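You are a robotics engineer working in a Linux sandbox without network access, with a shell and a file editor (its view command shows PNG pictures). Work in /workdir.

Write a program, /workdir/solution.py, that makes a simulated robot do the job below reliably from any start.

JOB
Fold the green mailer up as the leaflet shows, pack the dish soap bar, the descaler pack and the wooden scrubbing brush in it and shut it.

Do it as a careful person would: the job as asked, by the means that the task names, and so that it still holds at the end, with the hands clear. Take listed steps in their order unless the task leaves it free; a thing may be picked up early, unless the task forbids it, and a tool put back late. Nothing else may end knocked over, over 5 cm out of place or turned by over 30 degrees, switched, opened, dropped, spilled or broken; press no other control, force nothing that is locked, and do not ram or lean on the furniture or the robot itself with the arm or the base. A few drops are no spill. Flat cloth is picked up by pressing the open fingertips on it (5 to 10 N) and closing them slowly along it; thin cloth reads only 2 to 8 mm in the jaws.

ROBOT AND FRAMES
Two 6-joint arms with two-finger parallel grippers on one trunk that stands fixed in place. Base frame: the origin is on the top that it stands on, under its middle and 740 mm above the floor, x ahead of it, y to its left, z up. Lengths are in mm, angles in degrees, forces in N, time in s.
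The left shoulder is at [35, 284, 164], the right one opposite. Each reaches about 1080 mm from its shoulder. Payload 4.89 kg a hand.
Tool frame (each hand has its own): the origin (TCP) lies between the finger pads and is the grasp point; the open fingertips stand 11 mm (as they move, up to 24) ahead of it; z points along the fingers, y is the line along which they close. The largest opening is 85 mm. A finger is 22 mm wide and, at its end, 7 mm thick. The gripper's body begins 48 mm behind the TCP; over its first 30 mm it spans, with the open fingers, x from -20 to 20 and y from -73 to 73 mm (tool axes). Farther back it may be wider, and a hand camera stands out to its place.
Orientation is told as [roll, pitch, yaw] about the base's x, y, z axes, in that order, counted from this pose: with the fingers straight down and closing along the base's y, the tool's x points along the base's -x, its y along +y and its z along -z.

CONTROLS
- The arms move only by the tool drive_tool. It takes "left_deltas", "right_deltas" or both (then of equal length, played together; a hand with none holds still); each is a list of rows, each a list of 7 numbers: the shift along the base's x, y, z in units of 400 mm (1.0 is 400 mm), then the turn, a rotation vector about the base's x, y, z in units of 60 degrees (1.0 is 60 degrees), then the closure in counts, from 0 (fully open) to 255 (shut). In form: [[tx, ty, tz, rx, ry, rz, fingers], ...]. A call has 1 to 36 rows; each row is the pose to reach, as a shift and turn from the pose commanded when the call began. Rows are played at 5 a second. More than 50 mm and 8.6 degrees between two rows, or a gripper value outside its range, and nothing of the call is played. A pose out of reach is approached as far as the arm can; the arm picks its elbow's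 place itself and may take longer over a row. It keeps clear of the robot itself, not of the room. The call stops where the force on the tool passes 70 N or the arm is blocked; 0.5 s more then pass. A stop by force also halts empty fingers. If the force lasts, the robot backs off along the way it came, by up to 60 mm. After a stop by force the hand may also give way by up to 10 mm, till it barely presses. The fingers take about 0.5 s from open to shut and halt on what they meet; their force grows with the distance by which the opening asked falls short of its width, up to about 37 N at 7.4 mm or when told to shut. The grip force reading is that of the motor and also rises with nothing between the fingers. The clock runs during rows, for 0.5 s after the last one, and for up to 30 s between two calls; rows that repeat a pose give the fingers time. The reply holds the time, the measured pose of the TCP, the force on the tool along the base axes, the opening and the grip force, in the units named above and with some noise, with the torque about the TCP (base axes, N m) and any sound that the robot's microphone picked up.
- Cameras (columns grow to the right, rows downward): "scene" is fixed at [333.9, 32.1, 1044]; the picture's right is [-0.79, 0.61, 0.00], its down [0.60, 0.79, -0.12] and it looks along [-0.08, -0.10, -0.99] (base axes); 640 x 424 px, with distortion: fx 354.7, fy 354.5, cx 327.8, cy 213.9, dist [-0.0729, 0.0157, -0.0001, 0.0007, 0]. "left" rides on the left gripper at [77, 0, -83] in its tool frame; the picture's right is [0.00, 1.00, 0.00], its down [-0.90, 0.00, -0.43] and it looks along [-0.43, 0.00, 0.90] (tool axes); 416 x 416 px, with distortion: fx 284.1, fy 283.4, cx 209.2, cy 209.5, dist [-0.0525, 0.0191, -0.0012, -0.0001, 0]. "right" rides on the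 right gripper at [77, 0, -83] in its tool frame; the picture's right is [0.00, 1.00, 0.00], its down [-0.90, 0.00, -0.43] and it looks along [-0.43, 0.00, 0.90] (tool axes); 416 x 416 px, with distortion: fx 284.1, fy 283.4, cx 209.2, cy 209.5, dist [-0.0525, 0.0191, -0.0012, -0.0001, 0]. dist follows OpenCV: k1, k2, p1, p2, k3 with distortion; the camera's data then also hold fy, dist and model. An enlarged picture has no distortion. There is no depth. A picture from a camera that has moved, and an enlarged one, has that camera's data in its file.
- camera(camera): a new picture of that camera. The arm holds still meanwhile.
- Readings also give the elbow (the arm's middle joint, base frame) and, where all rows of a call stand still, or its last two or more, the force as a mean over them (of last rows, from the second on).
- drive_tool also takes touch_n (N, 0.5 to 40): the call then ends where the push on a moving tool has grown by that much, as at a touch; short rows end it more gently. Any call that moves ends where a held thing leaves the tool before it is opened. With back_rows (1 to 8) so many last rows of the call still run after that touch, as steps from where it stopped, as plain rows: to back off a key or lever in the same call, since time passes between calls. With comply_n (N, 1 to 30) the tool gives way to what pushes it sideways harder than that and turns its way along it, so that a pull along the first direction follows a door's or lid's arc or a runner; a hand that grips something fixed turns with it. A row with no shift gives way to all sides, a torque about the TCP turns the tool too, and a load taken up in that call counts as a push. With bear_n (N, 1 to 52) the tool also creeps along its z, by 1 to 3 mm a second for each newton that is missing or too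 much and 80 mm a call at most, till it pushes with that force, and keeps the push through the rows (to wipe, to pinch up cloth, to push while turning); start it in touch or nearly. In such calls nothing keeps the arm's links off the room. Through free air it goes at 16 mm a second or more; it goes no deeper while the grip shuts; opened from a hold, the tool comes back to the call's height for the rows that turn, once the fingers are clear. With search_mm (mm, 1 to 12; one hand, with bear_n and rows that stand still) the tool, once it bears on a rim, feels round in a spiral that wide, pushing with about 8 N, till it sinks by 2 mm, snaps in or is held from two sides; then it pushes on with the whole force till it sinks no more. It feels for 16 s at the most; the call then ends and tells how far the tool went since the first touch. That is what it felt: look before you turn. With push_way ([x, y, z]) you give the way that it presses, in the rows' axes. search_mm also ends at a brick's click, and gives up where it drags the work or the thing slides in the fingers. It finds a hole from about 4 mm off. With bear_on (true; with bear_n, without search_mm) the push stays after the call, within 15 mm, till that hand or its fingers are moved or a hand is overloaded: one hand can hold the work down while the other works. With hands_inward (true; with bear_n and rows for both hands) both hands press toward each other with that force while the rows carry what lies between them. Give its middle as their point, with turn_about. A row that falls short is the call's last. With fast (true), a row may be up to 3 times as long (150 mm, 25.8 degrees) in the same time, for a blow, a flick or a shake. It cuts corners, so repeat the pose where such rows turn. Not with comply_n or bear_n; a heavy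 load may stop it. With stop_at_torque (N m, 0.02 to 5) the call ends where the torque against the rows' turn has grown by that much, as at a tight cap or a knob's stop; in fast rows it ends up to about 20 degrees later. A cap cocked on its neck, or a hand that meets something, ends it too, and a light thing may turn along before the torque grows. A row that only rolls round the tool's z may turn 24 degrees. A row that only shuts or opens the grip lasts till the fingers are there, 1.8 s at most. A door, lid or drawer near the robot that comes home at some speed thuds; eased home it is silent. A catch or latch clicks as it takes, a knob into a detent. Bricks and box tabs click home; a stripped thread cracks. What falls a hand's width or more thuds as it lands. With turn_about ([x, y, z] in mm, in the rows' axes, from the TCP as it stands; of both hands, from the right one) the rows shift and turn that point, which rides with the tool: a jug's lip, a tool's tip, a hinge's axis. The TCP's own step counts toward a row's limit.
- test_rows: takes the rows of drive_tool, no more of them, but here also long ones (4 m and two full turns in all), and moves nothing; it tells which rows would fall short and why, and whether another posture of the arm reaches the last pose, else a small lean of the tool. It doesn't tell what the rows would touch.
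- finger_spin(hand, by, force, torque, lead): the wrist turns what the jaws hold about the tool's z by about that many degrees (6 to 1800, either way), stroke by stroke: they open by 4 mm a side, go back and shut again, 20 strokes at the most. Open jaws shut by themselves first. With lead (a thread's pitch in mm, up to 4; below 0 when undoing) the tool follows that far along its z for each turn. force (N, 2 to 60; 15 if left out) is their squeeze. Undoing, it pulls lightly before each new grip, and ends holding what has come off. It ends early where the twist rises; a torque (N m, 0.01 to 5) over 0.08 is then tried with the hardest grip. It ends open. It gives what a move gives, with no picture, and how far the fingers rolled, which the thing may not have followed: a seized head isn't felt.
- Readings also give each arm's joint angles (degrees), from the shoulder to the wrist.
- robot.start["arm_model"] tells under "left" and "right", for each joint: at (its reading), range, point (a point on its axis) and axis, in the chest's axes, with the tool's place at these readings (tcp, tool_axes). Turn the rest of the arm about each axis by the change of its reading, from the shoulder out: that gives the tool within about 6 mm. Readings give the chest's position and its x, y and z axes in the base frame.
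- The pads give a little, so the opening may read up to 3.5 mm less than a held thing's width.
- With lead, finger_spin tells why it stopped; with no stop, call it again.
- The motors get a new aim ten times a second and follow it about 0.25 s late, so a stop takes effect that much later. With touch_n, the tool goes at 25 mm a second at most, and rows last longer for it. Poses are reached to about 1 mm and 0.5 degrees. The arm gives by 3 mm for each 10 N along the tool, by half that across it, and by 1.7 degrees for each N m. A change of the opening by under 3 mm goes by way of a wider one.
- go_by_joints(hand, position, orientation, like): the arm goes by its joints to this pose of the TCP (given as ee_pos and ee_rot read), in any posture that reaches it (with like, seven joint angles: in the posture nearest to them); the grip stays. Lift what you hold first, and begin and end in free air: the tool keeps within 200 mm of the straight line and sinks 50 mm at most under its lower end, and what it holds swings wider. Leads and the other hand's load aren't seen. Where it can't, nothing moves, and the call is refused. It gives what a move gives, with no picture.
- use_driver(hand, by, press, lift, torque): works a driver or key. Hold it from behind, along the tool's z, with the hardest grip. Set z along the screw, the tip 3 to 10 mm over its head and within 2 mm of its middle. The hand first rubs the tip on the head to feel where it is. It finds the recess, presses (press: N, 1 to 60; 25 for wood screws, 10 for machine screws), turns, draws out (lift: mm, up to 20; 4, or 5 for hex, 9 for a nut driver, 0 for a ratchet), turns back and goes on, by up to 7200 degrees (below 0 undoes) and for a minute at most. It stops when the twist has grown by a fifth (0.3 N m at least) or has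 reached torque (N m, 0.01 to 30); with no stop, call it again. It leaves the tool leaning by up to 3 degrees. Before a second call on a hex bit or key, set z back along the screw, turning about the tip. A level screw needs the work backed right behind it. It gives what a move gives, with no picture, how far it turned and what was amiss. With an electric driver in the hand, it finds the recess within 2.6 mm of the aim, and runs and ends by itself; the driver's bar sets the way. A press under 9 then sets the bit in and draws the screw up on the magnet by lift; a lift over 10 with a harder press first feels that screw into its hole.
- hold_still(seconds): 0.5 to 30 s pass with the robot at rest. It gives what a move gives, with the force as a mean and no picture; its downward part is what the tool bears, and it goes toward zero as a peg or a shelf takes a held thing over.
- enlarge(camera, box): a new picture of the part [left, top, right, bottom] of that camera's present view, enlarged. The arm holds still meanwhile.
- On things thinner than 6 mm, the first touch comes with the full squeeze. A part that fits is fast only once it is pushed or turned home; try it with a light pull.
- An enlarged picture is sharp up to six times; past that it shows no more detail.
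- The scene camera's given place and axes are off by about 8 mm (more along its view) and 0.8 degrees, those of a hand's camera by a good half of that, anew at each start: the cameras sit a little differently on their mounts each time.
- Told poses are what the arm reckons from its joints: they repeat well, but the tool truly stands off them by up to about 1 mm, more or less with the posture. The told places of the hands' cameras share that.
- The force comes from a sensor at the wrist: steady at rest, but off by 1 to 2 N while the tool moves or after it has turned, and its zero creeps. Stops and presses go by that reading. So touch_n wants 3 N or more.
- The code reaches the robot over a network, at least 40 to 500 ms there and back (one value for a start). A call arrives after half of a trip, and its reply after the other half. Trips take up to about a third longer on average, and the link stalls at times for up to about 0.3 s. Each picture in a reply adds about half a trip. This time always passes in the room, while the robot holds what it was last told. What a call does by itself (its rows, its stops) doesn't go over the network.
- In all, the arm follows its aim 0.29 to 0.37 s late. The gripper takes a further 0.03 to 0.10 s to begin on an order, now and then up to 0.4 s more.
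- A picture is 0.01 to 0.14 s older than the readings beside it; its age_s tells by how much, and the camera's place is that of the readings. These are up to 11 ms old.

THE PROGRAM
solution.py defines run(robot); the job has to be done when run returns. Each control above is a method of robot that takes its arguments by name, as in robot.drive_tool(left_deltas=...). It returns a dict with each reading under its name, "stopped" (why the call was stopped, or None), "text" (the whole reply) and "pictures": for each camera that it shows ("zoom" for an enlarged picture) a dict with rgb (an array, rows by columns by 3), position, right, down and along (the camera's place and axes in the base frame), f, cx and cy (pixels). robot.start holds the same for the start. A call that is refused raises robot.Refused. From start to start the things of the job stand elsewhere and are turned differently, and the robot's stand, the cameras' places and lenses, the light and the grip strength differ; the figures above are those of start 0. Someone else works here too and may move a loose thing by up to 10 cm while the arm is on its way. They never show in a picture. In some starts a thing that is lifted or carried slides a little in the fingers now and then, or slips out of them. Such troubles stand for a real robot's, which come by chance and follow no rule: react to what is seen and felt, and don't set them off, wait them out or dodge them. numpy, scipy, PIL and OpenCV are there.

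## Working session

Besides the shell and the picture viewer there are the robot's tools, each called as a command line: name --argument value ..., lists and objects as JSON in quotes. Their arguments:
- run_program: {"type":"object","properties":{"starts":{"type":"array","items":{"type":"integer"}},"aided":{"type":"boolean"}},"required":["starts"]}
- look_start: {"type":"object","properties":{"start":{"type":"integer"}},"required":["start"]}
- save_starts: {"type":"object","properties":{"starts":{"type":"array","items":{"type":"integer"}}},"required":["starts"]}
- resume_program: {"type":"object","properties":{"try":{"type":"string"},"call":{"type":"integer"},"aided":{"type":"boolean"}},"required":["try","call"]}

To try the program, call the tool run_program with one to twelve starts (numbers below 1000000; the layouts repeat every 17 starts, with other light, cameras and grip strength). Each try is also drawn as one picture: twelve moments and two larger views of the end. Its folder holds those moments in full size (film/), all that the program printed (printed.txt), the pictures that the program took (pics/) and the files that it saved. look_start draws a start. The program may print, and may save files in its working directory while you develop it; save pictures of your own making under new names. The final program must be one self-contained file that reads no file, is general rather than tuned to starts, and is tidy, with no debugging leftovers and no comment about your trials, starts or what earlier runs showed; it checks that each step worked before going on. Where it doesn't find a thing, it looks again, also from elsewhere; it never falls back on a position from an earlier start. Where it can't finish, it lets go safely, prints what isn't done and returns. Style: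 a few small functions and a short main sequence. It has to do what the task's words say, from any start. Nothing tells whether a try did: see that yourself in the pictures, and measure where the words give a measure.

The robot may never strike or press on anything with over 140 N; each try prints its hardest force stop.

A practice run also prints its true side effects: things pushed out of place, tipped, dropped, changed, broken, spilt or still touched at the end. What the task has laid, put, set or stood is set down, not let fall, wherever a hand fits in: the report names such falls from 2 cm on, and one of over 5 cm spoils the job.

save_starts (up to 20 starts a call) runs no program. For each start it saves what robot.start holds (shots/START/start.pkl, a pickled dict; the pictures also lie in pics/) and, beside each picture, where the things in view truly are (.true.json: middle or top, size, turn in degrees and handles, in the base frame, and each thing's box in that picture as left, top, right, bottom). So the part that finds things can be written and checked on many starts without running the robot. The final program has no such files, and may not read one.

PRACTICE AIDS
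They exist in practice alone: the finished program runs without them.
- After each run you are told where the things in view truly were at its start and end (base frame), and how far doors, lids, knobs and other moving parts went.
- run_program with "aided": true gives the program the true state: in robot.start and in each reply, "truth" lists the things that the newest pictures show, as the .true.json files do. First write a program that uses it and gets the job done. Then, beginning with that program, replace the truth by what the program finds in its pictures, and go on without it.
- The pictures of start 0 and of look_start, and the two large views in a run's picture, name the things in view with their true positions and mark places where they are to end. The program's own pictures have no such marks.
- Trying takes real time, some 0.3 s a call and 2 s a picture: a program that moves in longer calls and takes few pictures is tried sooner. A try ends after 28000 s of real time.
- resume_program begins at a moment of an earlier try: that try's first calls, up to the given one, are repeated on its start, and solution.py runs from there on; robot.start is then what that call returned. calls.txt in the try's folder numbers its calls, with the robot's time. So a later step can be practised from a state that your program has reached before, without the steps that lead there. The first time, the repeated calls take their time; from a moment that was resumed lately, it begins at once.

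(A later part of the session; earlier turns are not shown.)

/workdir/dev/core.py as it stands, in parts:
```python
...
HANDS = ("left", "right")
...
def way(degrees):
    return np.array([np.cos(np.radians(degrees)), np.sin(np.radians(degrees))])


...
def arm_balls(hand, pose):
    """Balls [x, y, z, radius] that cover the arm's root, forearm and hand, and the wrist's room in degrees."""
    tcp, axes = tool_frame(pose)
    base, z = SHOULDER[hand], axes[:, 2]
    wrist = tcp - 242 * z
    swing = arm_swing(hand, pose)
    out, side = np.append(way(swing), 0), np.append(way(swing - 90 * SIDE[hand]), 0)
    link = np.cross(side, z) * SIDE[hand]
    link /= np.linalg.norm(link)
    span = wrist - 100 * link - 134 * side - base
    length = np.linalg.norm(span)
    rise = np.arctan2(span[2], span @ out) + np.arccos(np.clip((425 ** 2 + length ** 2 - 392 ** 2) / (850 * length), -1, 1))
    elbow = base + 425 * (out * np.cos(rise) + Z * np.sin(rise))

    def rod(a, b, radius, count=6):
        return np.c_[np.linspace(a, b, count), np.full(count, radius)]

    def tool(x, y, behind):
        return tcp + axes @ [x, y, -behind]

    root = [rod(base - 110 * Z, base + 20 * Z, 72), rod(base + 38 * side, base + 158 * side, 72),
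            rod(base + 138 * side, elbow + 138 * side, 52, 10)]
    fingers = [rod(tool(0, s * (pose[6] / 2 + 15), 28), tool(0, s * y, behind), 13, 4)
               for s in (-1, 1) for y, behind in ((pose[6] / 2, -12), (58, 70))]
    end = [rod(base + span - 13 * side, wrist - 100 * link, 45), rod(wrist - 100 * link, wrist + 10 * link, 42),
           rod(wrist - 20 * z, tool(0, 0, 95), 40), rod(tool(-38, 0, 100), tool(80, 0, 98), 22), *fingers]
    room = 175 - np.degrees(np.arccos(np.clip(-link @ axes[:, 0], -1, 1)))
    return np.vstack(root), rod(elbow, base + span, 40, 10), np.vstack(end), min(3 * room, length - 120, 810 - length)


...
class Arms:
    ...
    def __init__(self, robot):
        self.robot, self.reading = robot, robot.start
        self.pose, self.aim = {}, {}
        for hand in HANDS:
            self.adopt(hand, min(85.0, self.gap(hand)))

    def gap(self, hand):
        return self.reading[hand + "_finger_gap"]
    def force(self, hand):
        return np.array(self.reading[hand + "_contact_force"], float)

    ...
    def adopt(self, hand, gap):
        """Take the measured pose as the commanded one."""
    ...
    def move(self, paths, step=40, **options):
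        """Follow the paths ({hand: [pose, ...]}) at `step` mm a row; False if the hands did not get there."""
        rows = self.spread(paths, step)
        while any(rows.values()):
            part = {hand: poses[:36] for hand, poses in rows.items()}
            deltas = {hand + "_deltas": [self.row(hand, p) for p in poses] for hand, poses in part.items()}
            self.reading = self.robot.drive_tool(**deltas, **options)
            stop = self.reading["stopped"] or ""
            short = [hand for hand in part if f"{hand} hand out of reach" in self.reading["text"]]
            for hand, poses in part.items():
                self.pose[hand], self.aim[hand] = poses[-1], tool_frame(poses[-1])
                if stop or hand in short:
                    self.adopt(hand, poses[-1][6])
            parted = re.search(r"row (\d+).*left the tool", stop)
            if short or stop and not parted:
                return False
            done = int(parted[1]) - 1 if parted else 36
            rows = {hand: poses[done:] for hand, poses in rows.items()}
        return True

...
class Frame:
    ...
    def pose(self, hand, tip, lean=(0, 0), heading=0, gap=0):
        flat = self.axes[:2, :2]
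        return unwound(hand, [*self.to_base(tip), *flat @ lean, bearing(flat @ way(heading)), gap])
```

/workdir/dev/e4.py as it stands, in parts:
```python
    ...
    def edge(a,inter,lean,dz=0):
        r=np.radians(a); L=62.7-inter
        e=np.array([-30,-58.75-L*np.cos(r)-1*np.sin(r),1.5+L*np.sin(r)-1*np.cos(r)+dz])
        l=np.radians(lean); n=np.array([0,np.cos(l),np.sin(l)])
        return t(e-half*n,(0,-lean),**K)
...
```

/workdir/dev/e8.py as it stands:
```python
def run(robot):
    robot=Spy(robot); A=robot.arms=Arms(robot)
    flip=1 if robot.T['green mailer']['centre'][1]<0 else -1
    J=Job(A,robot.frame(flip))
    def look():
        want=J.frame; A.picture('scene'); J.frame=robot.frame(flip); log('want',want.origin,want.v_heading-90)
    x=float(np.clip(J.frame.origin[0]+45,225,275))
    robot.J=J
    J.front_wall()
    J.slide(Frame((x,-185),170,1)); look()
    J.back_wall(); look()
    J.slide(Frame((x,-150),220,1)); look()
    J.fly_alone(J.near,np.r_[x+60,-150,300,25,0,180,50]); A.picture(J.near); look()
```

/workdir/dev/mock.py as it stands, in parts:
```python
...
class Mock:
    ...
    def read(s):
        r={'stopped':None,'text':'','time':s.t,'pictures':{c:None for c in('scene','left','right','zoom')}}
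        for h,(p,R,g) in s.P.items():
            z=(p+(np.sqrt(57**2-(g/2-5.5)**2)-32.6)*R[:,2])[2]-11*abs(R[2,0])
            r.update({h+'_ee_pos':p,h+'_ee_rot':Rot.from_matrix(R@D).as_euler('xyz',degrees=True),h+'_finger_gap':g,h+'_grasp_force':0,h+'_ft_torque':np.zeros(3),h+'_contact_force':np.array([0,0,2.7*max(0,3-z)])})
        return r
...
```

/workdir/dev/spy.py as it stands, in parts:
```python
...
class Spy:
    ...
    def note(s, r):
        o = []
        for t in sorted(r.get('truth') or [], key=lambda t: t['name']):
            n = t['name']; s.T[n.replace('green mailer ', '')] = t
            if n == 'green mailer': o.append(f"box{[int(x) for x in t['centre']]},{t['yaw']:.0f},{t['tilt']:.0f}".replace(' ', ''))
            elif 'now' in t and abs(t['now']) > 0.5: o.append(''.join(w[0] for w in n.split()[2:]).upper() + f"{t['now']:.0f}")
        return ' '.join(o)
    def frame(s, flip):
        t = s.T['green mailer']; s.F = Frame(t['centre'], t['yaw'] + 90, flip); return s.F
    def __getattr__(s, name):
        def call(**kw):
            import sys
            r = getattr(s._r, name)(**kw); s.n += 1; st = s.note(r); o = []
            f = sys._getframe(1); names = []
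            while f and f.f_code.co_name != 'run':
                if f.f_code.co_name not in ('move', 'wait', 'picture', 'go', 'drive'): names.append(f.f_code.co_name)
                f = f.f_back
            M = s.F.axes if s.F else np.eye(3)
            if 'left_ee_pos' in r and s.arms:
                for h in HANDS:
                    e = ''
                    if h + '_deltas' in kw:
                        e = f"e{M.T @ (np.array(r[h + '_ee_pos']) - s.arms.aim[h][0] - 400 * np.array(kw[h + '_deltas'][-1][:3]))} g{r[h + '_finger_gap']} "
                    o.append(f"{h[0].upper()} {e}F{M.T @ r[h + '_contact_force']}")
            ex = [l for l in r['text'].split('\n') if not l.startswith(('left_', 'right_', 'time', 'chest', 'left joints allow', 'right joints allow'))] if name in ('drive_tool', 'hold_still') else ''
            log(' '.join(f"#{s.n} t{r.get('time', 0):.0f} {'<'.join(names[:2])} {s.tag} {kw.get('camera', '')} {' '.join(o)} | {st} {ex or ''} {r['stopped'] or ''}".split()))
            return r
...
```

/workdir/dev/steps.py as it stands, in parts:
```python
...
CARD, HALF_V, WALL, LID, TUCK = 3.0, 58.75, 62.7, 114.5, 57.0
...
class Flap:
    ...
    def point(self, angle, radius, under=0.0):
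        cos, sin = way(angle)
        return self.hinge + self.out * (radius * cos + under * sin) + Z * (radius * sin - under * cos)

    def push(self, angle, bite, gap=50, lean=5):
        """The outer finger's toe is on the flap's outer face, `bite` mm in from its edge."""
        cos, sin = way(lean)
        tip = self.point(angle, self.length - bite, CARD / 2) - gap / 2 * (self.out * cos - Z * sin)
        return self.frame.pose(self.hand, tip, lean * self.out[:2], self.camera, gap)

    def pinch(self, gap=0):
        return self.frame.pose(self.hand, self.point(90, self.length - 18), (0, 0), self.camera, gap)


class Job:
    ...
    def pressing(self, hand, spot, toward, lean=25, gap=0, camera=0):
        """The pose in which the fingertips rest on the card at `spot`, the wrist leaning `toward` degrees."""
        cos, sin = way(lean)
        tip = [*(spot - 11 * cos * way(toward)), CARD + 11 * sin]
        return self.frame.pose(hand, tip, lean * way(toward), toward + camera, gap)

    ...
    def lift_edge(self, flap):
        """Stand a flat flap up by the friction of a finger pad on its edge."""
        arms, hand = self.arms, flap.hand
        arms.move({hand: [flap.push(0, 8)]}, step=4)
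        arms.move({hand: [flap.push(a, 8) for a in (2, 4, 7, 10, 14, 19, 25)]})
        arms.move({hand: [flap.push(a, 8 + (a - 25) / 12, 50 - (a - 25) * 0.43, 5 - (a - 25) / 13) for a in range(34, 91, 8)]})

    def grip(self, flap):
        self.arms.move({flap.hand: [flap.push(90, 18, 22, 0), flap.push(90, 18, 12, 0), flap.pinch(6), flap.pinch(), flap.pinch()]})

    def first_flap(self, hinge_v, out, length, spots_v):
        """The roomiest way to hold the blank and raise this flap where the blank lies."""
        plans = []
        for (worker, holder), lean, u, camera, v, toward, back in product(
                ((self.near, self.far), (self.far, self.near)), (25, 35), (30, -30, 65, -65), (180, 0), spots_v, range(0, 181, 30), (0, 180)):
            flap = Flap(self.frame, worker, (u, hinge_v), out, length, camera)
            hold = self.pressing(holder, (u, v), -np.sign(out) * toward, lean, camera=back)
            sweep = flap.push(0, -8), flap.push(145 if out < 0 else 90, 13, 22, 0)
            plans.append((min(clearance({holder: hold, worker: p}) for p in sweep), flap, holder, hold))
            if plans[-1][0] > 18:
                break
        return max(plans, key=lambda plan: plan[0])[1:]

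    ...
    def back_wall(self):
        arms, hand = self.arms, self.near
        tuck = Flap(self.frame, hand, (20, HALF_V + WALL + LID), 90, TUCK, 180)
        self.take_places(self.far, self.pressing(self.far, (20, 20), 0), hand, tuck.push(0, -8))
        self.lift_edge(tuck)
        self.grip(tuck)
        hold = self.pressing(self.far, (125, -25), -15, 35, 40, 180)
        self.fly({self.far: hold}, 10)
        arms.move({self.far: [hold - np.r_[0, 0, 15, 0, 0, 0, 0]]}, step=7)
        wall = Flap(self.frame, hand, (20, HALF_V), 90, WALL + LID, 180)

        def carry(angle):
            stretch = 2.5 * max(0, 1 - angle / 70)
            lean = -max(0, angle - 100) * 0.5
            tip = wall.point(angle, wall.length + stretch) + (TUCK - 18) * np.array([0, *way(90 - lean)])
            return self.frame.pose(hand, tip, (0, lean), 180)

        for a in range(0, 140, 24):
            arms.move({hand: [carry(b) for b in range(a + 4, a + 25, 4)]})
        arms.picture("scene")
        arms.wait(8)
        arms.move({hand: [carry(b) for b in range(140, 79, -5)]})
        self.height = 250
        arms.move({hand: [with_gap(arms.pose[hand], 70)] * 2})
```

```bash
cd /workdir && for d in runs/011_*; do echo $d; cat $d/log.txt | cut -c1-200; done
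```

```text
runs/011_start16
#1 t6 fly<take_places L e[ 0.3 -0.1 -0.3] g0.0 F[ 0.1 -4.4 -1.2] R e[-0.5 0.4 0.1] g50.3 F[-0.6 -4.6 0.7] | box[273,-128,2],81,0
#2 t8 take_places<front_wall L e[ 0.5 -0.1 14. ] g0.0 F[ 3.8 -0.8 34.4] R e[-0.2 -0.5 0. ] g50.3 F[-0.5 -4.2 1.8] | box[273,-128,2],81,0
#3 t10 lift_edge<front_wall L F[ 4.1 -1.2 34.7] R e[ 0.5 -5.1 1.8] g53.4 F[ -1. -21.9 0.3] | box[273,-128,2],81,1 BW1
#4 t12 lift_edge<front_wall L F[ 3.7 -0.4 34.8] R e[ 0.5 -6.2 3.1] g53.8 F[ -1.2 -23. 1.6] | box[273,-128,7],81,6 BW6 FW9 ROW1
#5 t15 lift_edge<front_wall L F[ 4.2 -0.7 34.7] R e[ 0.6 -4.5 11.4] g24.2 F[ -4.5 -12.1 26.8] | box[273,-128,2],81,0 FW82 ROW1
#6 t17 front_wall L F[ 4.2 -1.1 34.8] R e[ 0.9 -1.7 3.8] g22.6 F[-1.2 -6.7 9.5] | box[273,-128,2],81,0 FW138 LFE-3 RFE-3
#7 t26 front_wall L F[ 3.6 -0.6 35. ] R F[-0.7 -6.3 7. ] | box[273,-128,2],81,0 FW140 LFE-7 RFE-7
#8 t29 front_wall L F[ 4. -0.7 34.4] R e[-0.2 -0.6 -0.2] g21.8 F[-0.3 -3.9 0.5] | box[273,-128,2],81,0 FW82 LFE-1 RFE-1
#9 t34 fly<fly_alone L e[ 0.2 -0.2 0.2] g50.3 F[-0.5 -0.3 0.2] R e[-0.3 -0.5 0.2] g44.1 F[-0.2 -4.4 0.5] | box[273,-128,2],81,0 FW82 LFE-1 RFE-1
#10 t37 slide L F[ 0.2 -0.6 0. ] R e[ 0. -0.4 -0.3] g30.0 F[-0.2 -4.1 0.5] | box[275,-183,2],80,0 FW82 LFE-1 RFE-1
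#11 t0 look scene | box[275,-183,2],80,0 FW82 RFE-1
want [ 275. -185.    0.] 80
#12 t43 fly<take_places L e[ 0.1 0.1 -0. ] g0.0 F[ 1.1 -4.6 -2.1] R e[ 0.3 -0.1 0.6] g49.9 F[-0.4 -4.5 0.5] | box[275,-183,2],80,0 FW82 RFE-1
#13 t45 take_places<back_wall L e[ 0. -0.2 14.2] g0.0 F[ 5.3 1.8 32.1] R e[ 0.7 -0.2 0.2] g49.9 F[-0.6 -4.5 2.2] | box[275,-184,2],80,0 FW82 RFE-1
#14 t47 lift_edge<back_wall L F[ 3.6 -4.2 31. ] R e[-0.2 3.3 -0.3] g52.3 F[-0.6 8.9 0.2] | box[278,-185,2],80,0 FW82 RFE-1
#15 t50 lift_edge<back_wall L F[ 3.2 -8.1 30.2] R e[0.4 3.3 0.9] g53.0 F[-0.6 13. 1.7] | box[279,-186,2],80,0 FW82 L5 RFE-1 TF7
#16 t52 lift_edge<back_wall L F[ 1.5 -4.5 -0.9] R e[ -0.6 31. -15.2] g35.9 F[-0.4 -4.8 0.4] | box[292,-190,2],79,0 FW82 RBE1 RFE-1 ROW1 TF1 ['stops so far: 1, the hardest at 70 N', 'stopped in row 4 (
#17 t54 grip<back_wall L F[ 1. -4.3 -1. ] R e[-0. 0.3 0.6] g0.0 F[-0.2 -4.7 0.3] | box[292,-190,2],79,0 FW82 RBE1 RFE-1 ROW1 TF1 ['stops so far: 1, the hardest at 70 N']
#18 t62 fly<back_wall L e[-1.5 -4.3 14.3] g40.2 F[-1.4 0.7 2.6] R F[-0.5 -4.7 0.3] | box[292,-190,2],79,0 FW82 RBE1 RFE-1 ROW1 TF1 ['stops so far: 1, the hardest at 70 N']
#19 t64 back_wall L e[-0.8 -4.8 15.1] g40.2 F[-1.1 2. 5.3] R F[-0.7 -4.7 0.1] | box[290,-191,2],79,0 FW77 RBE1 RFE-3 RLW1 TF1 ['stops so far: 1, the hardest at 70 N']
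#20 t66 back_wall L F[-1.7 2. 5.3] R e[-0.2 0.6 0.3] g0.0 F[-0.4 -4.5 -0.2] | box[290,-191,2],79,0 FW77 RBE1 RFE-3 RLW1 TF1 ['stops so far: 1, the hardest at 70 N']
#21 t68 back_wall L F[-1.5 2.1 5. ] R e[-0.2 0.5 0.7] g0.0 F[-0.2 -3.9 0.3] | box[290,-191,2],79,0 FW77 RBE1 RFE-3 RLW1 TF1 ['stops so far: 1, the hardest at 70 N']
#22 t70 back_wall L F[-1.5 2. 5.1] R e[-0.1 0.5 0.3] g0.0 F[-0.3 -4.2 0.1] | box[290,-191,2],79,0 FW77 RBE1 RFE-3 RLW1 TF1 ['stops so far: 1, the hardest at 70 N']
#23 t72 back_wall L F[-1.6 2. 4.5] R e[-0.1 0.6 1.1] g0.0 F[-0.2 -4.3 0.5] | box[290,-191,2],79,0 FW77 RBE1 RFE-3 RLW1 ['stops so far: 1, the hardest at 70 N']
#24 t74 back_wall L F[-1.2 2.1 4.5] R e[0.1 0.9 0.8] g0.0 F[-0.4 -4.4 0.7] | box[290,-191,2],79,0 FW77 RBE1 RFE-3 RLW1 TF1 ['stops so far: 1, the hardest at 70 N']
#25 t76 back_wall L F[-1.3 1.7 4.7] R e[0.5 0.9 0.5] g0.0 F[-0.8 -5. 0.2] | box[290,-191,2],79,0 FW77 RBE1 RFE-3 RLW1 ['stops so far: 1, the hardest at 70 N']
#26 t0 back_wall scene | box[290,-191,2],79,0 FW76 LFE-1 RBE1 RFE-3 RLW1
#27 t86 back_wall L F[-0.8 1.8 5.1] R F[-0.7 -5. 0.3] | box[290,-191,2],79,0 FW76 LFE-1 RBE1 RFE-3 RLW1 ['stops so far: 1, the hardest at 70 N']
#28 t90 back_wall L F[-0.7 1.3 4.6] R e[0.1 0.3 0.8] g0.0 F[-0.2 -5.3 0.1] | box[290,-191,2],79,0 FW76 LFE-1 RBE1 RFE-3 RLW1 ['stops so far: 1, the hardest at 70 N']
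#29 t91 back_wall L F[-0.9 1.5 4.7] R e[0. 0.1 0. ] g70.6 F[-0.4 -4.5 0.9] | box[290,-191,2],79,0 FW76 LFE-1 RBE1 RFE-2 RLW1 ['stops so far: 1, the hardest at 70 N']
#30 t0 look scene | box[290,-191,2],79,0 FW76 LFE-1 RBE1 RFE-2 RLW1
want [ 275. -183.    0.] 80.0
#31 t98 fly<fly_alone L e[-0.6 -4.2 14.4] g49.9 F[ 0.3 -0.6 0.5] R e[0.2 0.8 0.4] g44.1 F[-0.4 -4.6 1. ] | box[290,-191,2],79,0 FW76 LFE-1 RBE1 RFE-1 ['stops so far: 1, the hardest at 70 N']
#32 t102 slide L F[-0.2 -0.4 0.4] R e[0.3 0.9 0.8] g30.0 F[-0.3 -7. 0.5] | box[275,-151,2],130,0 FW82 LFE-1 RBE1 RFE-1 ['stops so far: 1, the hardest at 70 N']
#33 t0 look scene | box[275,-151,2],130,0 FW82 LFE-1 RBE1 RFE-1
want [ 275. -150.    0.] 130
#34 t110 fly<fly_alone L e[-3.6 -2.2 14.8] g49.9 F[-0. -0.4 1.1] R e[ 0.5 -0.3 0.3] g50.3 F[-0.2 0.4 -0.6] | box[275,-151,2],130,0 FW82 LFE-1 RBE1 RFE-1 ['stops so far: 1, the hardest at 70 N']
#35 t0 right | box[275,-151,2],130,0 FW82 LFE-1 RFE-1
#36 t0 look scene | box[275,-151,2],130,0 FW82 LFE-1 RFE-1
want [ 275. -151.    0.] 130.0
runs/011_start4
#1 t7 fly<take_places L e[-0.5 -0. -0.5] g50.4 F[ 0.2 -2.6 -3.6] R e[-0.3 0.1 0.6] g0.0 F[-0.9 0.7 -1.1] | box[96,-198,2],57,0
#2 t8 take_places<front_wall L e[ 0.1 -0.5 4.9] g50.4 F[-0.4 -2.3 -3.5] R e[-0.3 -0.1 18. ] g0.0 F[-0.8 0.5 -1.2] | box[96,-198,2],57,0 ["right hand out of reach, approached as far as the arm can: row
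runs/011_start7
#1 t5 fly<take_places L e[-0. 0.5 0.1] g49.7 F[1.5 0.1 0.8] R e[0.1 0.4 0.5] g0.0 F[-0.7 -1.2 -0.6] | box[278,-245,2],114,0
#2 t7 take_places<front_wall L e[0.6 0.5 0.2] g49.7 F[ 1. -0.2 0.9] R e[ 0.9 -0.5 14. ] g0.0 F[-8. 5.6 51.4] | box[279,-245,2],114,0
#3 t9 lift_edge<front_wall L e[ 0. -6.2 1.2] g53.5 F[ 0.7 -16.6 0.6] R F[-7.8 5.2 51.1] | box[279,-245,2],114,1 BW1
#4 t12 lift_edge<front_wall L e[-0. -6.6 2. ] g54.5 F[ 2.4 -19.7 2.9] R F[-8.2 6.2 50.9] | box[278,-245,6],114,5 BW5 FW11 RBE1 ROW1
#5 t14 lift_edge<front_wall L e[ 0.1 -3. 11.6] g24.5 F[10.4 -6.6 26.5] R F[-8. 5.3 50.2] | box[278,-245,2],114,0 FW84 RBE1 ROW1
#6 t16 front_wall L e[-0. -1.5 3.6] g23.5 F[ 3.6 -5.3 8.5] R F[-7.7 5.5 50.5] | box[278,-245,2],114,0 FW138 LFE-3 RBE1 RFE-3
#7 t25 front_wall L F[ 2.2 -3.1 6.7] R F[-7.5 5.1 50.8] | box[278,-245,2],114,0 FW141 LFE-9 RBE1 RFE-9 RLW1
#8 t27 front_wall L e[-0.1 -0.3 0.3] g22.3 F[1.6 0.4 0.6] R F[-7.2 5.2 51.1] | box[278,-245,2],114,0 FW83 LFE-1 RBE1 RFE-1 RLW1
#9 t35 fly<fly_alone L e[-0.2 0.2 0.3] g49.9 F[ 0.4 0.4 -0.2] R e[ 0.4 0.8 -0.1] g43.9 F[1.5 0.3 2.2] | box[278,-245,2],114,0 FW83 LFE-1 RBE1 RFE-1
#10 t38 slide L F[ 0.4 0. -0.1] R e[-0. -0.1 0.2] g30.0 F[0.7 0.6 2. ] | box[274,-185,2],80,0 FW83 LFE-1 RBE1 RFE-1
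#11 t0 look scene | box[274,-185,2],80,0 FW83 RBE1 RFE-1
want [ 275. -185.    0.] 80
#12 t45 fly<take_places L e[0.1 0.2 0.1] g0.0 F[1.6 1.4 0.5] R e[0.1 0.4 0.3] g49.9 F[0.8 1.1 1.6] | box[274,-185,2],80,0 FW83 RBE1 RFE-1
#13 t46 take_places<back_wall L e[-0.1 0.1 13.9] g0.0 F[ 7.2 8.1 34.2] R e[0.1 0.3 0.3] g49.9 F[0.9 1.5 2.4] | box[274,-185,2],80,0 FW83 RBE1 RFE-1
#14 t48 lift_edge<back_wall L F[ 4.6 1. 32.2] R e[-0.2 3. 0.3] g52.8 F[ 0.5 14.2 1.5] | box[277,-186,2],80,0 FW83 RBE1 RFE-1
#15 t51 lift_edge<back_wall L F[ 3.7 -1.8 31.4] R e[0.2 4.1 0.6] g53.3 F[-0. 16.8 2.8] | box[278,-187,2],80,0 FW83 L5 RBE1 RFE-1 TF6
#16 t52 lift_edge<back_wall L F[2.4 1.5 1.8] R e[ 0. 32.5 -15.6] g35.5 F[1.3 0.5 2. ] | box[292,-191,2],80,0 FW82 LBE1 RBE1 RFE-1 TF1 ['stops so far: 1, the hardest at 70 N', 'stopped in row 4 (left h
#17 t55 grip<back_wall L F[1.5 1.2 0.4] R e[ 0.3 -0.2 -0. ] g0.0 F[0.6 0.5 1.8] | box[292,-191,2],80,0 FW82 RBE1 RFE-1 TF1 ['stops so far: 1, the hardest at 70 N']
#18 t62 fly<back_wall L e[-0.6 -4.6 13.7] g40.1 F[-0.8 -0.3 -0.4] R F[-0. 0.2 1.7] | box[292,-191,2],80,0 FW82 RBE1 RFE-1 TF1 ['stops so far: 1, the hardest at 70 N']
#19 t64 back_wall L e[-0.8 -3.9 14.7] g40.1 F[-1.3 0.2 1.1] R F[0. 0. 1.8] | box[291,-192,2],79,0 FW78 RBE1 RFE-3 RLW1 TF1 ['stops so far: 1, the hardest at 70 N']
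#20 t66 back_wall L F[-1.6 -0.4 1.7] R e[0.1 0.1 0. ] g0.0 F[0.1 1. 1.5] | box[291,-192,2],79,0 FW78 RBE1 RFE-3 RLW1 TF1 ['stops so far: 1, the hardest at 70 N']
#21 t68 back_wall L F[-1.5 -0.2 1.6] R e[-0.4 0.1 -0.3] g0.0 F[1.3 1.2 1.7] | box[291,-192,2],79,0 FW78 RBE1 RFE-3 RLW1 TF1 ['stops so far: 1, the hardest at 70 N']
#22 t70 back_wall L F[-1.7 -0.1 1.3] R e[-0.2 0.3 0.2] g0.0 F[0.5 1.2 2.1] | box[291,-192,2],79,0 FW78 RBE1 RFE-3 RLW1 TF1 ['stops so far: 1, the hardest at 70 N']
#23 t72 back_wall L F[-1.9 -0.1 1.3] R e[-0.4 0.1 -0.4] g0.0 F[1.3 2.3 1.8] | box[291,-192,2],79,0 FW78 RBE1 RFE-3 RLW1 TF1 ['stops so far: 1, the hardest at 70 N']
#24 t74 back_wall L F[-1.6 0.2 1.5] R e[-0.4 -0.6 -0. ] g0.0 F[0.8 2.4 1.8] | box[291,-192,2],79,0 FW78 RBE1 RFE-3 RLW1 TF1 ['stops so far: 1, the hardest at 70 N']
#25 t76 back_wall L F[-1.5 0. 1.1] R e[ 0.1 -0.4 -0.6] g0.0 F[0.6 2.2 1.7] | box[291,-192,2],79,0 FW78 RBE1 RFE-2 RLW1 TF1 ['stops so far: 1, the hardest at 70 N']
#26 t0 back_wall scene | box[291,-192,2],79,0 FW78 LFE-1 RBE1 RFE-2 RLW1
#27 t86 back_wall L F[-1.2 -0.3 1.7] R F[0.7 1.9 2.1] | box[291,-192,2],79,0 FW78 LFE-1 RBE1 RFE-2 RLW1 ['stops so far: 1, the hardest at 70 N']
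#28 t89 back_wall L F[-1. -0.4 1. ] R e[-0.1 -0.3 -0. ] g0.0 F[0.5 0.5 1.8] | box[291,-192,2],79,0 FW78 LFE-1 RBE1 RFE-2 RLW1 ['stops so far: 1, the hardest at 70 N']
#29 t90 back_wall L F[-1.2 -0.2 0.9] R e[-0.3 -0.4 0. ] g70.1 F[1.3 1.4 1.3] | box[291,-192,2],79,0 FW78 LFE-1 RBE1 RFE-2 RLW1 ['stops so far: 1, the hardest at 70 N']
#30 t0 look scene | box[291,-192,2],79,0 FW78 LFE-1 RBE1 RFE-2 RLW1 TF1
want [ 274. -185.    0.] 80.0
#31 t97 fly<fly_alone L e[-0.4 -4.2 13.6] g49.7 F[ 0.5 -0.1 -0.3] R e[-0.5 -0.5 -0.1] g43.7 F[0.8 1.2 1.6] | box[291,-192,2],79,0 FW78 LFE-1 RBE1 RFE-1 ['stops so far: 1, the hardest at 70 N']
#32 t102 slide L F[ 0.5 -0.3 -0.1] R e[-0.1 -0.2 0.4] g30.0 F[0.8 1.3 2.5] | box[274,-150,2],130,0 FW83 LFE-1 RBE1 RFE-1 ['stops so far: 1, the hardest at 70 N']
#33 t0 look scene | box[274,-150,2],130,0 FW83 LFE-1 RBE1 RFE-1 RLW1
want [ 275. -150.    0.] 130
#34 t109 fly<fly_alone L e[-3.8 -2.2 14.1] g49.7 F[ 0.3 0.5 -0.2] R e[ 0.2 -0.5 0. ] g49.9 F[-0.1 0.1 0.9] | box[274,-150,2],130,0 FW83 LFE-1 RBE1 RFE-1 ['stops so far: 1, the hardest at 70 N']
#35 t0 right | box[274,-150,2],130,0 FW83 LFE-1 RBE1 RFE-1
#36 t0 look scene | box[274,-150,2],130,0 FW83 LFE-1 RBE1 RFE-1
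want [ 274. -150.    0.] 130.0
```

```bash
cd /workdir/dev && grep -h -o "stopped in row 4.*" ../runs/011_start16/log.txt | cut -c1-400; grep -h -o "right hand out.*" ../runs/011_start4/log.txt; python - <<'E'
s=open('steps.py').read()
a=s.index("    def push("); b=s.index("    def pinch")
s=s[:a]+'''    def push(self, angle, bite, drop=0, gap=50, lean=5):
        """The outer finger's toe is `drop` mm below the point of the flap that is `bite` mm in from its edge."""
        cos, sin = way(lean)
        tip = self.point(angle, self.length - bite, CARD / 2) - drop * Z - gap / 2 * (self.out * cos - Z * sin)
        return self.frame.pose(self.hand, tip, lean * self.out[:2], self.camera, gap)

'''+s[b:]
s=s.replace("13, 22, 0)","13, 0, 22, 0)").replace("18, 22, 0)","18, 0, 22, 0)").replace("18, 12, 0)","18, 0, 12, 0)")
a=s.index("        arms.move({hand: [flap.push(a, 8) for"); b=s.index("    def grip")
s=s[:a]+'''        arms.move({hand: [flap.push(a, min(8, 10.5 - a / 6)) for a in (2, 5, 9, 14, 20, 27, 34, 34)]})
        arms.move({hand: [flap.push(30, -6), flap.push(0, -6)]}, step=15)
        arms.move({hand: [flap.push(15, 4, 15), flap.push(20, 5, 15), flap.push(27, 4, 15)]}, step=6)
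        arms.move({hand: [flap.push(a, max(0, 6 - a / 12), 15, 50 - (a - 25) * 0.43, 5 - (a - 25) / 13) for a in range(34, 91, 8)]})

'''+s[b:]
s=s.replace("self.pressing(self.far, (20, 20), 0)","self.pressing(self.far, (20, 165), -50, 30)")
open('steps.py','w').write(s)
s=open('core.py').read()
s=s.replace("length - 120","length - 150")
s=s.replace('''                if stop or hand in short:
                    self.adopt(hand, poses[-1][6])
''','''            for hand in HANDS:
                if hand in short or stop and (hand in part or self.force(hand)[2] < 15):
                    self.adopt(hand, self.pose[hand][6])
''')
open('core.py','w').write(s)
s=open('spy.py').read()
s=s.replace("'time', 'chest',","'time', 'chest', 'stops so far',").replace("{ex or ''} {r['stopped'] or ''}","{ex or ''}").replace("abs(t['now']) > 0.5","abs(t['now']) > 1.5")
open('spy.py','w').write(s)
E
cat core.py steps.py spy.py e8.py > ../solution.py; time python mock.py 0 4 9 16
```

```text
stopped in row 4 (left hand): the force on the tool passed its limit at 70 N (the readings are from after the stop); the commanded pose is now the measured one'] stopped in row 4 (left hand): the force on the tool passed its limit at 70 N (the readings are from after the stop); the commanded pose is now the measured one
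right hand out of reach, approached as far as the arm can: row 2 (row 2: the arm would meet the robot's body; short by 6.0 mm and 0.0 degrees)"]
0 t=110 {'lift_edge:305<back_wall:347<run:417': (-7, 'arms'), 'grip:308<back_wall:348<run:417': (-8, 'arms'), 'fly:277<back_wall:350<run:417': (-12, 'arms')}
4 t=115 {'fly:277<fly_alone:283<slide:329': (-99, 'right noik'), 'slide:330<run:416': (-70, 'arms'), 'lift_edge:305<back_wall:347<run:417': (-7, 'arms'), 'grip:308<back_wall:348<run:417': (-8, 'arms'), 'fly:277<back_wall:350<run:417': (-12, 'arms')}
9 t=110 {'lift_edge:305<back_wall:347<run:417': (-7, 'arms'), 'grip:308<back_wall:348<run:417': (-8, 'arms'), 'fly:277<back_wall:350<run:417': (-12, 'arms')}
16 t=107 {'lift_edge:305<back_wall:347<run:417': (-7, 'arms'), 'grip:308<back_wall:348<run:417': (-8, 'arms'), 'fly:277<back_wall:350<run:417': (-12, 'arms')}
real	0m5.705s
user	0m5.745s
sys	0m0.072s
```

run_program --starts '[16,4]' --aided true

```text
start 16: the program crashed; ended at 106 s after 37 calls; force stops 0; side effects: none; picture: runs/012_start16/film.png
truly, at the start (base frame, mm): green mailer middle [273.0, -128.0, 2.0], turned 81.0 degrees; dish soap bar middle [120.0, 227.0, 18.0], turned -86.0 degrees; green mailer inside top [269.0, -127.0, 3.0], turned 81.0 degrees; descaler pack middle [264.0, 228.0, 18.0], turned -91.0 degrees; wooden scrubbing brush middle [192.0, 227.0, 19.0], turned -92.0 degrees; green mailer right front ear middle [380.0, -22.0, 2.0], turned to -0.0 degrees (shut 90.0, open 0.0); green mailer front wall middle [362.0, -142.0, 2.0], turned to 0.0 degrees (shut 90.0, open 0.0); green mailer right outer wall middle [293.0, 1.0, 2.0], turned to -0.0 degrees (shut 90.0, open 0.0); green mailer right wall top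 middle [299.0, 35.0, 2.0], turned to 0.0 degrees (shut 90.0, open 0.0); green mailer right inner wall middle [304.0, 69.0, 2.0], turned to 0.0 degrees (shut 90.0, open 0.0); green mailer left front ear middle [342.0, -262.0, 2.0], turned to -0.0 degrees (shut 90.0, open 0.0)
truly, at the end (base frame, mm): green mailer middle [274.0, -189.0, 2.0], turned 81.0 degrees; dish soap bar middle [120.0, 227.0, 18.0], turned -86.0 degrees; green mailer inside top [270.0, -188.0, 3.0], turned 81.0 degrees; descaler pack middle [264.0, 228.0, 18.0], turned -91.0 degrees; wooden scrubbing brush middle [192.0, 227.0, 19.0], turned -92.0 degrees; green mailer right front ear middle [364.0, -80.0, 29.0], turned to -1.4 degrees (shut 90.0, open 0.0); green mailer tuck flap middle [179.0, -174.0, 204.0], turned to 5.4 degrees (shut 90.0, open 0.0); green mailer right outer wall middle [294.0, -60.0, 2.0], turned to 0.0 degrees (shut 90.0, open 0.0); green mailer right wall top middle [299.0, -26.0, 2.0], turned to 1.2 degrees (shut 90.0, open 0.0); green mailer right inner wall middle [304.0, 8.0, 2.0], turned to -0.0 degrees (shut 90.0, open 0.0); green mailer right back ear middle [227.0, -59.0, 31.0], turned to -1.1 degrees (shut 90.0, open 0.0); green mailer lid middle [192.0, -176.0, 120.0], turned to 1.1 degrees (shut 90.0, open 0.0); green mailer right lid wing middle [211.0, -67.0, 121.0], turned to 4.3 degrees (shut 90.0, open 0.0); green mailer front wall middle [345.0, -200.0, 30.0], turned to 65.5 degrees (shut 90.0, open 0.0); green mailer back wall middle [209.0, -178.0, 33.0], turned to 78.1 degrees (shut 90.0, open 0.0); green mailer left lid wing middle [175.0, -285.0, 120.0], turned to 0.3 degrees (shut 90.0, open 0.0)
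truly, parts that move: green mailer right front ear turns from 90 (shut) to 0 (open) degrees: -0 at the start, -6.9 to -0 on the way, -1.4 at the end; green mailer front wall turns from 90 (shut) to 0 (open) degrees: 0 at the start, 0 to 138.6 on the way, 65.5 at the end; green mailer right outer wall turns from 90 (shut) to 0 (open) degrees: -0 at the start, -0 to 2.1 on the way, 0 at the end; green mailer right wall top turns from 90 (shut) to 0 (open) degrees: 0 at the start, 0 to 1.2 on the way, 1.2 at the end; green mailer right inner wall turns from 90 (shut) to 0 (open) degrees: 0 at the start, 0 to 0 on the way, -0 at the end; green mailer left front ear turns from 90 (shut) to 0 (open) degrees: -0 at the start, -5.7 to -0 on the way, -0.9 at the end; green mailer back wall turns from 90 (shut) to 0 (open) degrees: -0 at the start, -0.2 to 137.4 on the way, 78.1 at the end; green mailer right back ear turns from 90 (shut) to 0 (open) degrees: 0 at the start, -4.1 to 1.9 on the way, -1.1 at the end
Traceback (most recent call last):
  File "solution.py", line 418, in run
    J.slide(Frame((x,-150),220,1)); look()
    ~~~~~~~^^^^^^^^^^^^^^^^^^^^^^^
  File "solution.py", line 329, in slide
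    self.fly_alone(hand, with_gap(path[0], 44))
    ~~~~~~~~~~~~~~^^^^^^^^^^^^^^^^^^^^^^^^^^^^^
  File "solution.py", line 283, in fly_alone
    self.fly({hand: goal, other: np.array([380, SIDE[other] * (200 if other == self.far else 480), 260, 0, 0, 180, 50])}, 0)
    ~~~~~~~~^^^^^^^^^^^^^^^^^^^^^^^^^^^^^^^^^^^^^^^^^^^^^^^^^^^^^^^^^^^^^^^^^^^^^^^^^^^^^^^^^^^^^^^^^^^^^^^^^^^^^^^^^^^^^^^^
  File "solution.py", line 277, in fly
    if not arms.move(paths):
           ~~~~~~~~~^^^^^^^
  File "solution.py", line 181, in move
    self.reading = self.robot.drive_tool(**deltas, **options)
                   ~~~~~~~~~~~~~~~~~~~~~^^^^^^^^^^^^^^^^^^^^^
  File "solution.py", line 389, in call
    r = getattr(s._r, name)(**kw); s.n += 1; st = s.note(r); o = []
Refused: row 1 steps farther than a row can; nothing moved

start 4: the program crashed; ended at 35 s after 11 calls; force stops 0; side effects: none; picture: runs/012_start4/film.png
truly, at the start (base frame, mm): green mailer middle [96.0, -198.0, 2.0], turned 57.0 degrees; dish soap bar middle [207.0, 333.0, 18.0], turned -165.0 degrees; green mailer inside top [92.0, -195.0, 3.0], turned 57.0 degrees; descaler pack middle [237.0, 191.0, 18.0], turned -170.0 degrees; wooden scrubbing brush middle [222.0, 262.0, 19.0], turned -171.0 degrees
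truly, at the end (base frame, mm): green mailer middle [94.0, -197.0, 2.0], turned 57.0 degrees; dish soap bar middle [207.0, 333.0, 18.0], turned -165.0 degrees; green mailer inside top [91.0, -195.0, 3.0], turned 57.0 degrees; descaler pack middle [237.0, 191.0, 18.0], turned -170.0 degrees; wooden scrubbing brush middle [222.0, 262.0, 19.0], turned -171.0 degrees; green mailer front wall middle [170.0, -246.0, 7.0], turned to 10.1 degrees (shut 90.0, open 0.0); green mailer right front ear middle [235.0, -144.0, 7.0], turned to -0.0 degrees (shut 90.0, open 0.0); green mailer right outer wall middle [165.0, -88.0, 2.0], turned to 0.6 degrees (shut 90.0, open 0.0); green mailer right wall top middle [184.0, -59.0, 2.0], turned to -0.0 degrees (shut 90.0, open 0.0); green mailer back wall middle [18.0, -147.0, 2.0], turned to 0.0 degrees (shut 90.0, open 0.0); green mailer right inner wall middle [203.0, -30.0, 3.0], turned to -0.0 degrees (shut 90.0, open 0.0); green mailer right back ear middle [86.0, -47.0, 2.0], turned to 0.7 degrees (shut 90.0, open 0.0); green mailer lid middle [-56.0, -99.0, 2.0], turned to 0.0 degrees (shut 90.0, open 0.0); green mailer left lid wing middle [-117.0, -191.0, 2.0], turned to 0.1 degrees (shut 90.0, open 0.0); green mailer tuck flap middle [-128.0, -53.0, 2.0], turned to -0.0 degrees (shut 90.0, open 0.0)
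truly, parts that move: green mailer right front ear turns from 90 (shut) to 0 (open) degrees: -0 at the start, -0 to -0 on the way, -0 at the end; green mailer back wall turns from 90 (shut) to 0 (open) degrees: -0 at the start, -0 to 7.5 on the way, 0 at the end; green mailer right back ear turns from 90 (shut) to 0 (open) degrees: 0 at the start, 0 to 0.7 on the way, 0.7 at the end; green mailer front wall turns from 90 (shut) to 0 (open) degrees: 0 at the start, 0 to 11.2 on the way, 10.1 at the end; green mailer lid turns from 90 (shut) to 0 (open) degrees: -0 at the start, -0 to 0.1 on the way, 0 at the end; green mailer right outer wall turns from 90 (shut) to 0 (open) degrees: -0 at the start, -0 to 1.4 on the way, 0.6 at the end; green mailer right wall top turns from 90 (shut) to 0 (open) degrees: 0 at the start, 0 to 0 on the way, -0 at the end; green mailer right inner wall turns from 90 (shut) to 0 (open) degrees: 0 at the start, 0 to 0 on the way, -0 at the end
Traceback (most recent call last):
  File "solution.py", line 416, in run
    J.slide(Frame((x,-185),170,1)); look()
    ~~~~~~~^^^^^^^^^^^^^^^^^^^^^^^
  File "solution.py", line 329, in slide
    self.fly_alone(hand, with_gap(path[0], 44))
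    ~~~~~~~~~~~~~~^^^^^^^^^^^^^^^^^^^^^^^^^^^^^
  File "solution.py", line 283, in fly_alone
    self.fly({hand: goal, other: np.array([380, SIDE[other] * (200 if other == self.far else 480), 260, 0, 0, 180, 50])}, 0)
    ~~~~~~~~^^^^^^^^^^^^^^^^^^^^^^^^^^^^^^^^^^^^^^^^^^^^^^^^^^^^^^^^^^^^^^^^^^^^^^^^^^^^^^^^^^^^^^^^^^^^^^^^^^^^^^^^^^^^^^^^
  File "solution.py", line 278, in fly
    raise Failed("a hand could not get to its place")
<run_path>.Failed: a hand could not get to its place
```

```bash
cd /workdir && for d in runs/012_*; do echo $d; cat $d/log.txt | cut -c1-200; done
```

```text
runs/012_start16
#1 t6 fly<take_places L e[ 0.6 0.2 -0.3] g0.0 F[ 0.2 -4.2 -1.5] R e[0.1 0.2 0. ] g50.3 F[-0.3 -4.6 0.9] | box[273,-128,2],81,0
#2 t7 take_places<front_wall L e[ 0.8 0.1 14. ] g0.0 F[ 4.2 -0.9 33.7] R e[-0.1 -0.1 0.3] g50.3 F[-0.6 -4.6 0.7] | box[273,-128,2],81,0
#3 t9 lift_edge<front_wall L F[ 4.2 -1.1 33.7] R e[ 0.1 -5.4 1.4] g53.0 F[ -2.9 -20.4 0.2] | box[273,-128,2],81,1
#4 t12 lift_edge<front_wall L F[ 4.4 -0.3 34.1] R e[ 0.5 -5.8 2.8] g53.8 F[ -1.5 -22.6 2.4] | box[272,-128,9],81,7 BW7 FW12
#5 t14 lift_edge<front_wall L F[ 4.3 -0.3 34.2] R e[-0.7 0.3 0. ] g50.3 F[-0.3 -4.5 0.5] | box[273,-128,2],81,0
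#6 t16 lift_edge<front_wall L F[ 4.4 -0.4 34.3] R e[ 0.1 -5.8 2.4] g53.4 F[ -1.2 -21.6 0.6] | box[273,-128,5],81,4 BW4 FW4
#7 t19 lift_edge<front_wall L F[ 3.3 3.5 33.3] R e[ 0.1 -1.2 2.6] g22.2 F[ 0.8 -8.3 0.6] | box[272,-128,2],81,0 FW87
#8 t21 front_wall L F[ 4.1 3.5 34.3] R e[ 0.2 -2.5 3.1] g22.6 F[-2.4 -8.8 6.1] | box[272,-128,2],81,0 FW137 LFE-2 RFE-2
#9 t30 front_wall L F[ 4.4 3.7 34.1] R F[-0.9 -8.1 4.7] | box[272,-128,2],81,0 FW139 LFE-6 RFE-6
#10 t32 front_wall L F[ 4.2 3.7 34.2] R e[ 0.1 0.3 -0.1] g21.4 F[-0.1 -3.8 0.3] | box[272,-128,2],81,0 FW82
#11 t38 fly<fly_alone L e[ 0.1 -0.1 0. ] g50.3 F[ 0.5 -0.3 0.3] R e[ 0.2 -0.1 0. ] g44.1 F[-0.6 -4.5 0.6] | box[272,-127,2],81,0 FW82
#12 t41 slide L F[ 0.1 -0.5 0.3] R e[ 0.4 -0.4 0.5] g30.0 F[ 0. -4.1 0.1] | box[275,-184,2],80,0 FW82
#13 t0 look scene | box[275,-184,2],80,0 FW82
want [ 275. -185.    0.] 80
#14 t48 fly<take_places L e[0.2 0. 0.2] g0.0 F[ 0.6 -5.9 -0.9] R e[ 0.3 -0. 0.2] g49.9 F[-0.1 -4. 0.7] | box[275,-184,2],80,0 FW82
#15 t50 take_places<back_wall L e[ 0.1 -0.2 14.2] g0.0 F[ 9.3 1.3 38.2] R e[ 0.2 -0. 0.4] g49.9 F[-0.7 -4.7 3.1] | box[275,-184,2],80,0 FW82
#16 t52 lift_edge<back_wall L F[ 5.6 -6.8 35.9] R e[-0.4 3.6 -0.4] g53.0 F[-1.8 12.3 1.3] | box[277,-186,2],80,0 FW82
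#17 t55 lift_edge<back_wall L F[ 5.6 -6.8 35.6] R e[ 0.5 -0.4 0. ] g49.9 F[-0.6 -4. 0.1] | box[277,-186,2],80,0 FW82 TF6
#18 t56 lift_edge<back_wall L F[ 5.2 -7.1 35.8] R e[-0.1 0.1 0.4] g49.9 F[-0.1 -4.5 2.5] | box[277,-186,2],80,0 FW82 TF6
#19 t58 lift_edge<back_wall L F[ 5.1 -6.9 35.2] R e[0.3 2.8 0.3] g52.3 F[1.7 8.6 0.5] | box[277,-186,2],80,0 FW82 TF16
#20 t61 lift_edge<back_wall L F[ 3.7 -12.7 34.2] R e[-0. 2.2 -0.2] g21.4 F[-0.6 6.9 1.2] | box[278,-186,2],80,0 FW82 TF85
#21 t63 grip<back_wall L F[ 4.6 -8.8 35.6] R e[ 0.4 -1.1 1.5] g3.1 F[-1.9 -5.9 2.8] | box[278,-186,2],80,0 FW82 TF88
#22 t72 fly<back_wall L e[ 0.1 0.2 -0. ] g40.6 F[-0.9 0.9 2.4] R F[ 1.3 -5. 3.8] | box[278,-185,2],80,0 FW82 TF89
#23 t73 fly<back_wall L e[ 0.7 -1.3 1.8] g41.0 F[1.3 1.4 7.7] R F[-0. -3.9 5.4] | box[278,-185,2],80,0 FW77 RFE-2 TF89
#24 t75 back_wall L e[ 2.2 -8.8 15.4] g44.5 F[ 2.1 -14.3 39.5] R F[ 1.6 -3.6 11. ] | box[277,-186,5],80,2 FW64 RBE2 RFE-6 RLW2 ROW2 TF89
#25 t78 back_wall L F[ 4.4 -10. 42.3] R e[-0.3 -0.1 -0.8] g3.1 F[ 1.3 -5.6 -2.3] | box[277,-187,6],81,2 BW15 FW65 L10 RFE-6 ROW2 TF63
#26 t80 back_wall L F[ 3.2 -9. 41.6] R e[-0.1 0.2 -0. ] g3.1 F[ 2.1 -2.6 -1.4] | box[278,-188,5],81,2 BW39 FW64 L11 RFE-7 ROW2 TF41
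#27 t82 back_wall L F[ 3.2 -10.6 40.8] R e[0.5 0.3 1.4] g3.5 F[ 1.5 -1.1 2.9] | box[278,-188,4],82,2 BW64 FW63 L11 RFE-7 ROW2 TF18
#28 t84 back_wall L F[ 2.2 -12. 40.5] R e[ 1.3 -0.7 3. ] g3.5 F[ 3.3 -3. 5.2] | box[278,-188,3],82,1 BW89 FW62 L10 RFE-7 TF-7
#29 t86 back_wall L F[ 2.8 -13.6 39.1] R e[ 1.2 -0.3 3.7] g3.5 F[ 3.5 -3. 6.7] | box[278,-188,3],82,1 BW113 FW59 L9 RFE-6 RLW-14 TF-21
#30 t89 back_wall L F[ 3.9 -2.4 38.3] R e[ 0.7 -0.9 1.4] g3.1 F[ 1.1 -4.9 2.5] | box[275,-188,2],81,0 BW136 FW57 L11 RBE-3 RFE-6 RLW-25 TF-34
#31 t0 back_wall scene | BW137 FW58 L11 RBE-3 RFE-6 RLW-25 TF-34
#32 t98 back_wall L F[ 4.1 -2.6 39.3] R F[-0.2 -5.7 2.8] | BW137 FW58 L10 RBE-4 RFE-6 RLW-25 TF-34
#33 t102 back_wall L F[ 3.7 -2.1 39.2] R e[-0.9 -0.1 3.4] g3.1 F[-2.9 -4.1 7.5] | BW79 FW58 L2 RFE-6 RLW4 TF9
#34 t103 back_wall L F[ 3.5 -1.7 39.2] R e[ 0.4 0.3 -0.4] g70.6 F[-0.4 -4.2 0.6] | BW78 FW58 RFE-6 RLW4 TF5
#35 t0 look scene | box[274,-188,3],81,1 BW78 FW58 RFE-6 RLW4 TF5
want [ 275. -184.    0.] 80.0
#36 t105 fly<fly_alone L e[-267.3 16. -233. ] g40.2 F[-0.9 1.2 2.6] R e[ -4.1 148. 177.1] g69.8 F[-0.2 -4.4 0.8] | box[274,-189,2],81,0 BW78 FW66 RLW4 TF5 ['stopped in row 3 (left hand): the held thin
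runs/012_start4
#1 t7 fly<take_places L e[-0.3 0.3 -0.4] g49.7 F[-0.2 -2.3 -3.5] R e[-0. -0. 0.2] g0.0 F[-0.4 -0.4 -1.4] | box[96,-198,2],57,0
#2 t8 take_places<front_wall L e[ 0.1 -0.4 0.3] g49.7 F[-0.1 -1.9 -2.3] R e[-0.6 0.1 13.9] g0.0 F[-6.4 -3.3 43.4] | box[96,-197,2],57,0
#3 t10 lift_edge<front_wall L e[ 0.6 -5.2 1.1] g51.8 F[ 0. -18.6 -3.7] R F[-5.5 -2. 43.5] | box[95,-197,2],57,1
#4 t12 lift_edge<front_wall L e[ 0.4 -6. 2.2] g52.6 F[ 0.7 -20.8 -3.8] R F[-5.9 -0.8 43.2] | box[95,-197,9],57,7 BW8 FW11 LFE-8
#5 t14 lift_edge<front_wall L e[ 0.1 -0. 0.3] g49.7 F[ 0.1 -1.7 -1.6] R F[-5.7 -1. 43.3] | box[95,-197,2],57,0
#6 t16 lift_edge<front_wall L e[ 0.4 -5.6 2.4] g51.8 F[ 0.1 -19. -3.5] R F[-5.6 -0.6 43.1] | box[95,-197,5],57,3 BW3 FW4
#7 t18 lift_edge<front_wall L e[ 0.3 -0.3 -0.1] g22.0 F[-0.4 -2.7 -3.8] R F[-4.5 3.2 42.2] | box[94,-196,2],57,0 FW10
#8 t20 front_wall L e[ 0.3 -0.3 0.1] g22.0 F[-0.1 -2.4 -3.5] R F[-4.3 3. 42.3] | box[94,-196,2],57,0 FW10
#9 t29 front_wall L F[ 0.1 -2.6 -3.9] R F[-4.5 2.7 42.2] | box[94,-196,2],57,0 FW10
#10 t31 front_wall L e[ 0.4 -0.4 -0.8] g22.0 F[-0.2 -2. -3.4] R F[-4.3 2.8 42.2] | box[94,-196,2],57,0 FW10
#11 t35 fly<fly_alone L e[ 29.5 -13.5 109.2] g28.1 F[ 26.6 -24.7 15. ] R e[ 93.2 335.6 -107. ] g18.0 F[-12.3 16.6 -13.2] | box[94,-197,2],57,0 FW10 ["right hand out of reach, approached as far as the 
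```

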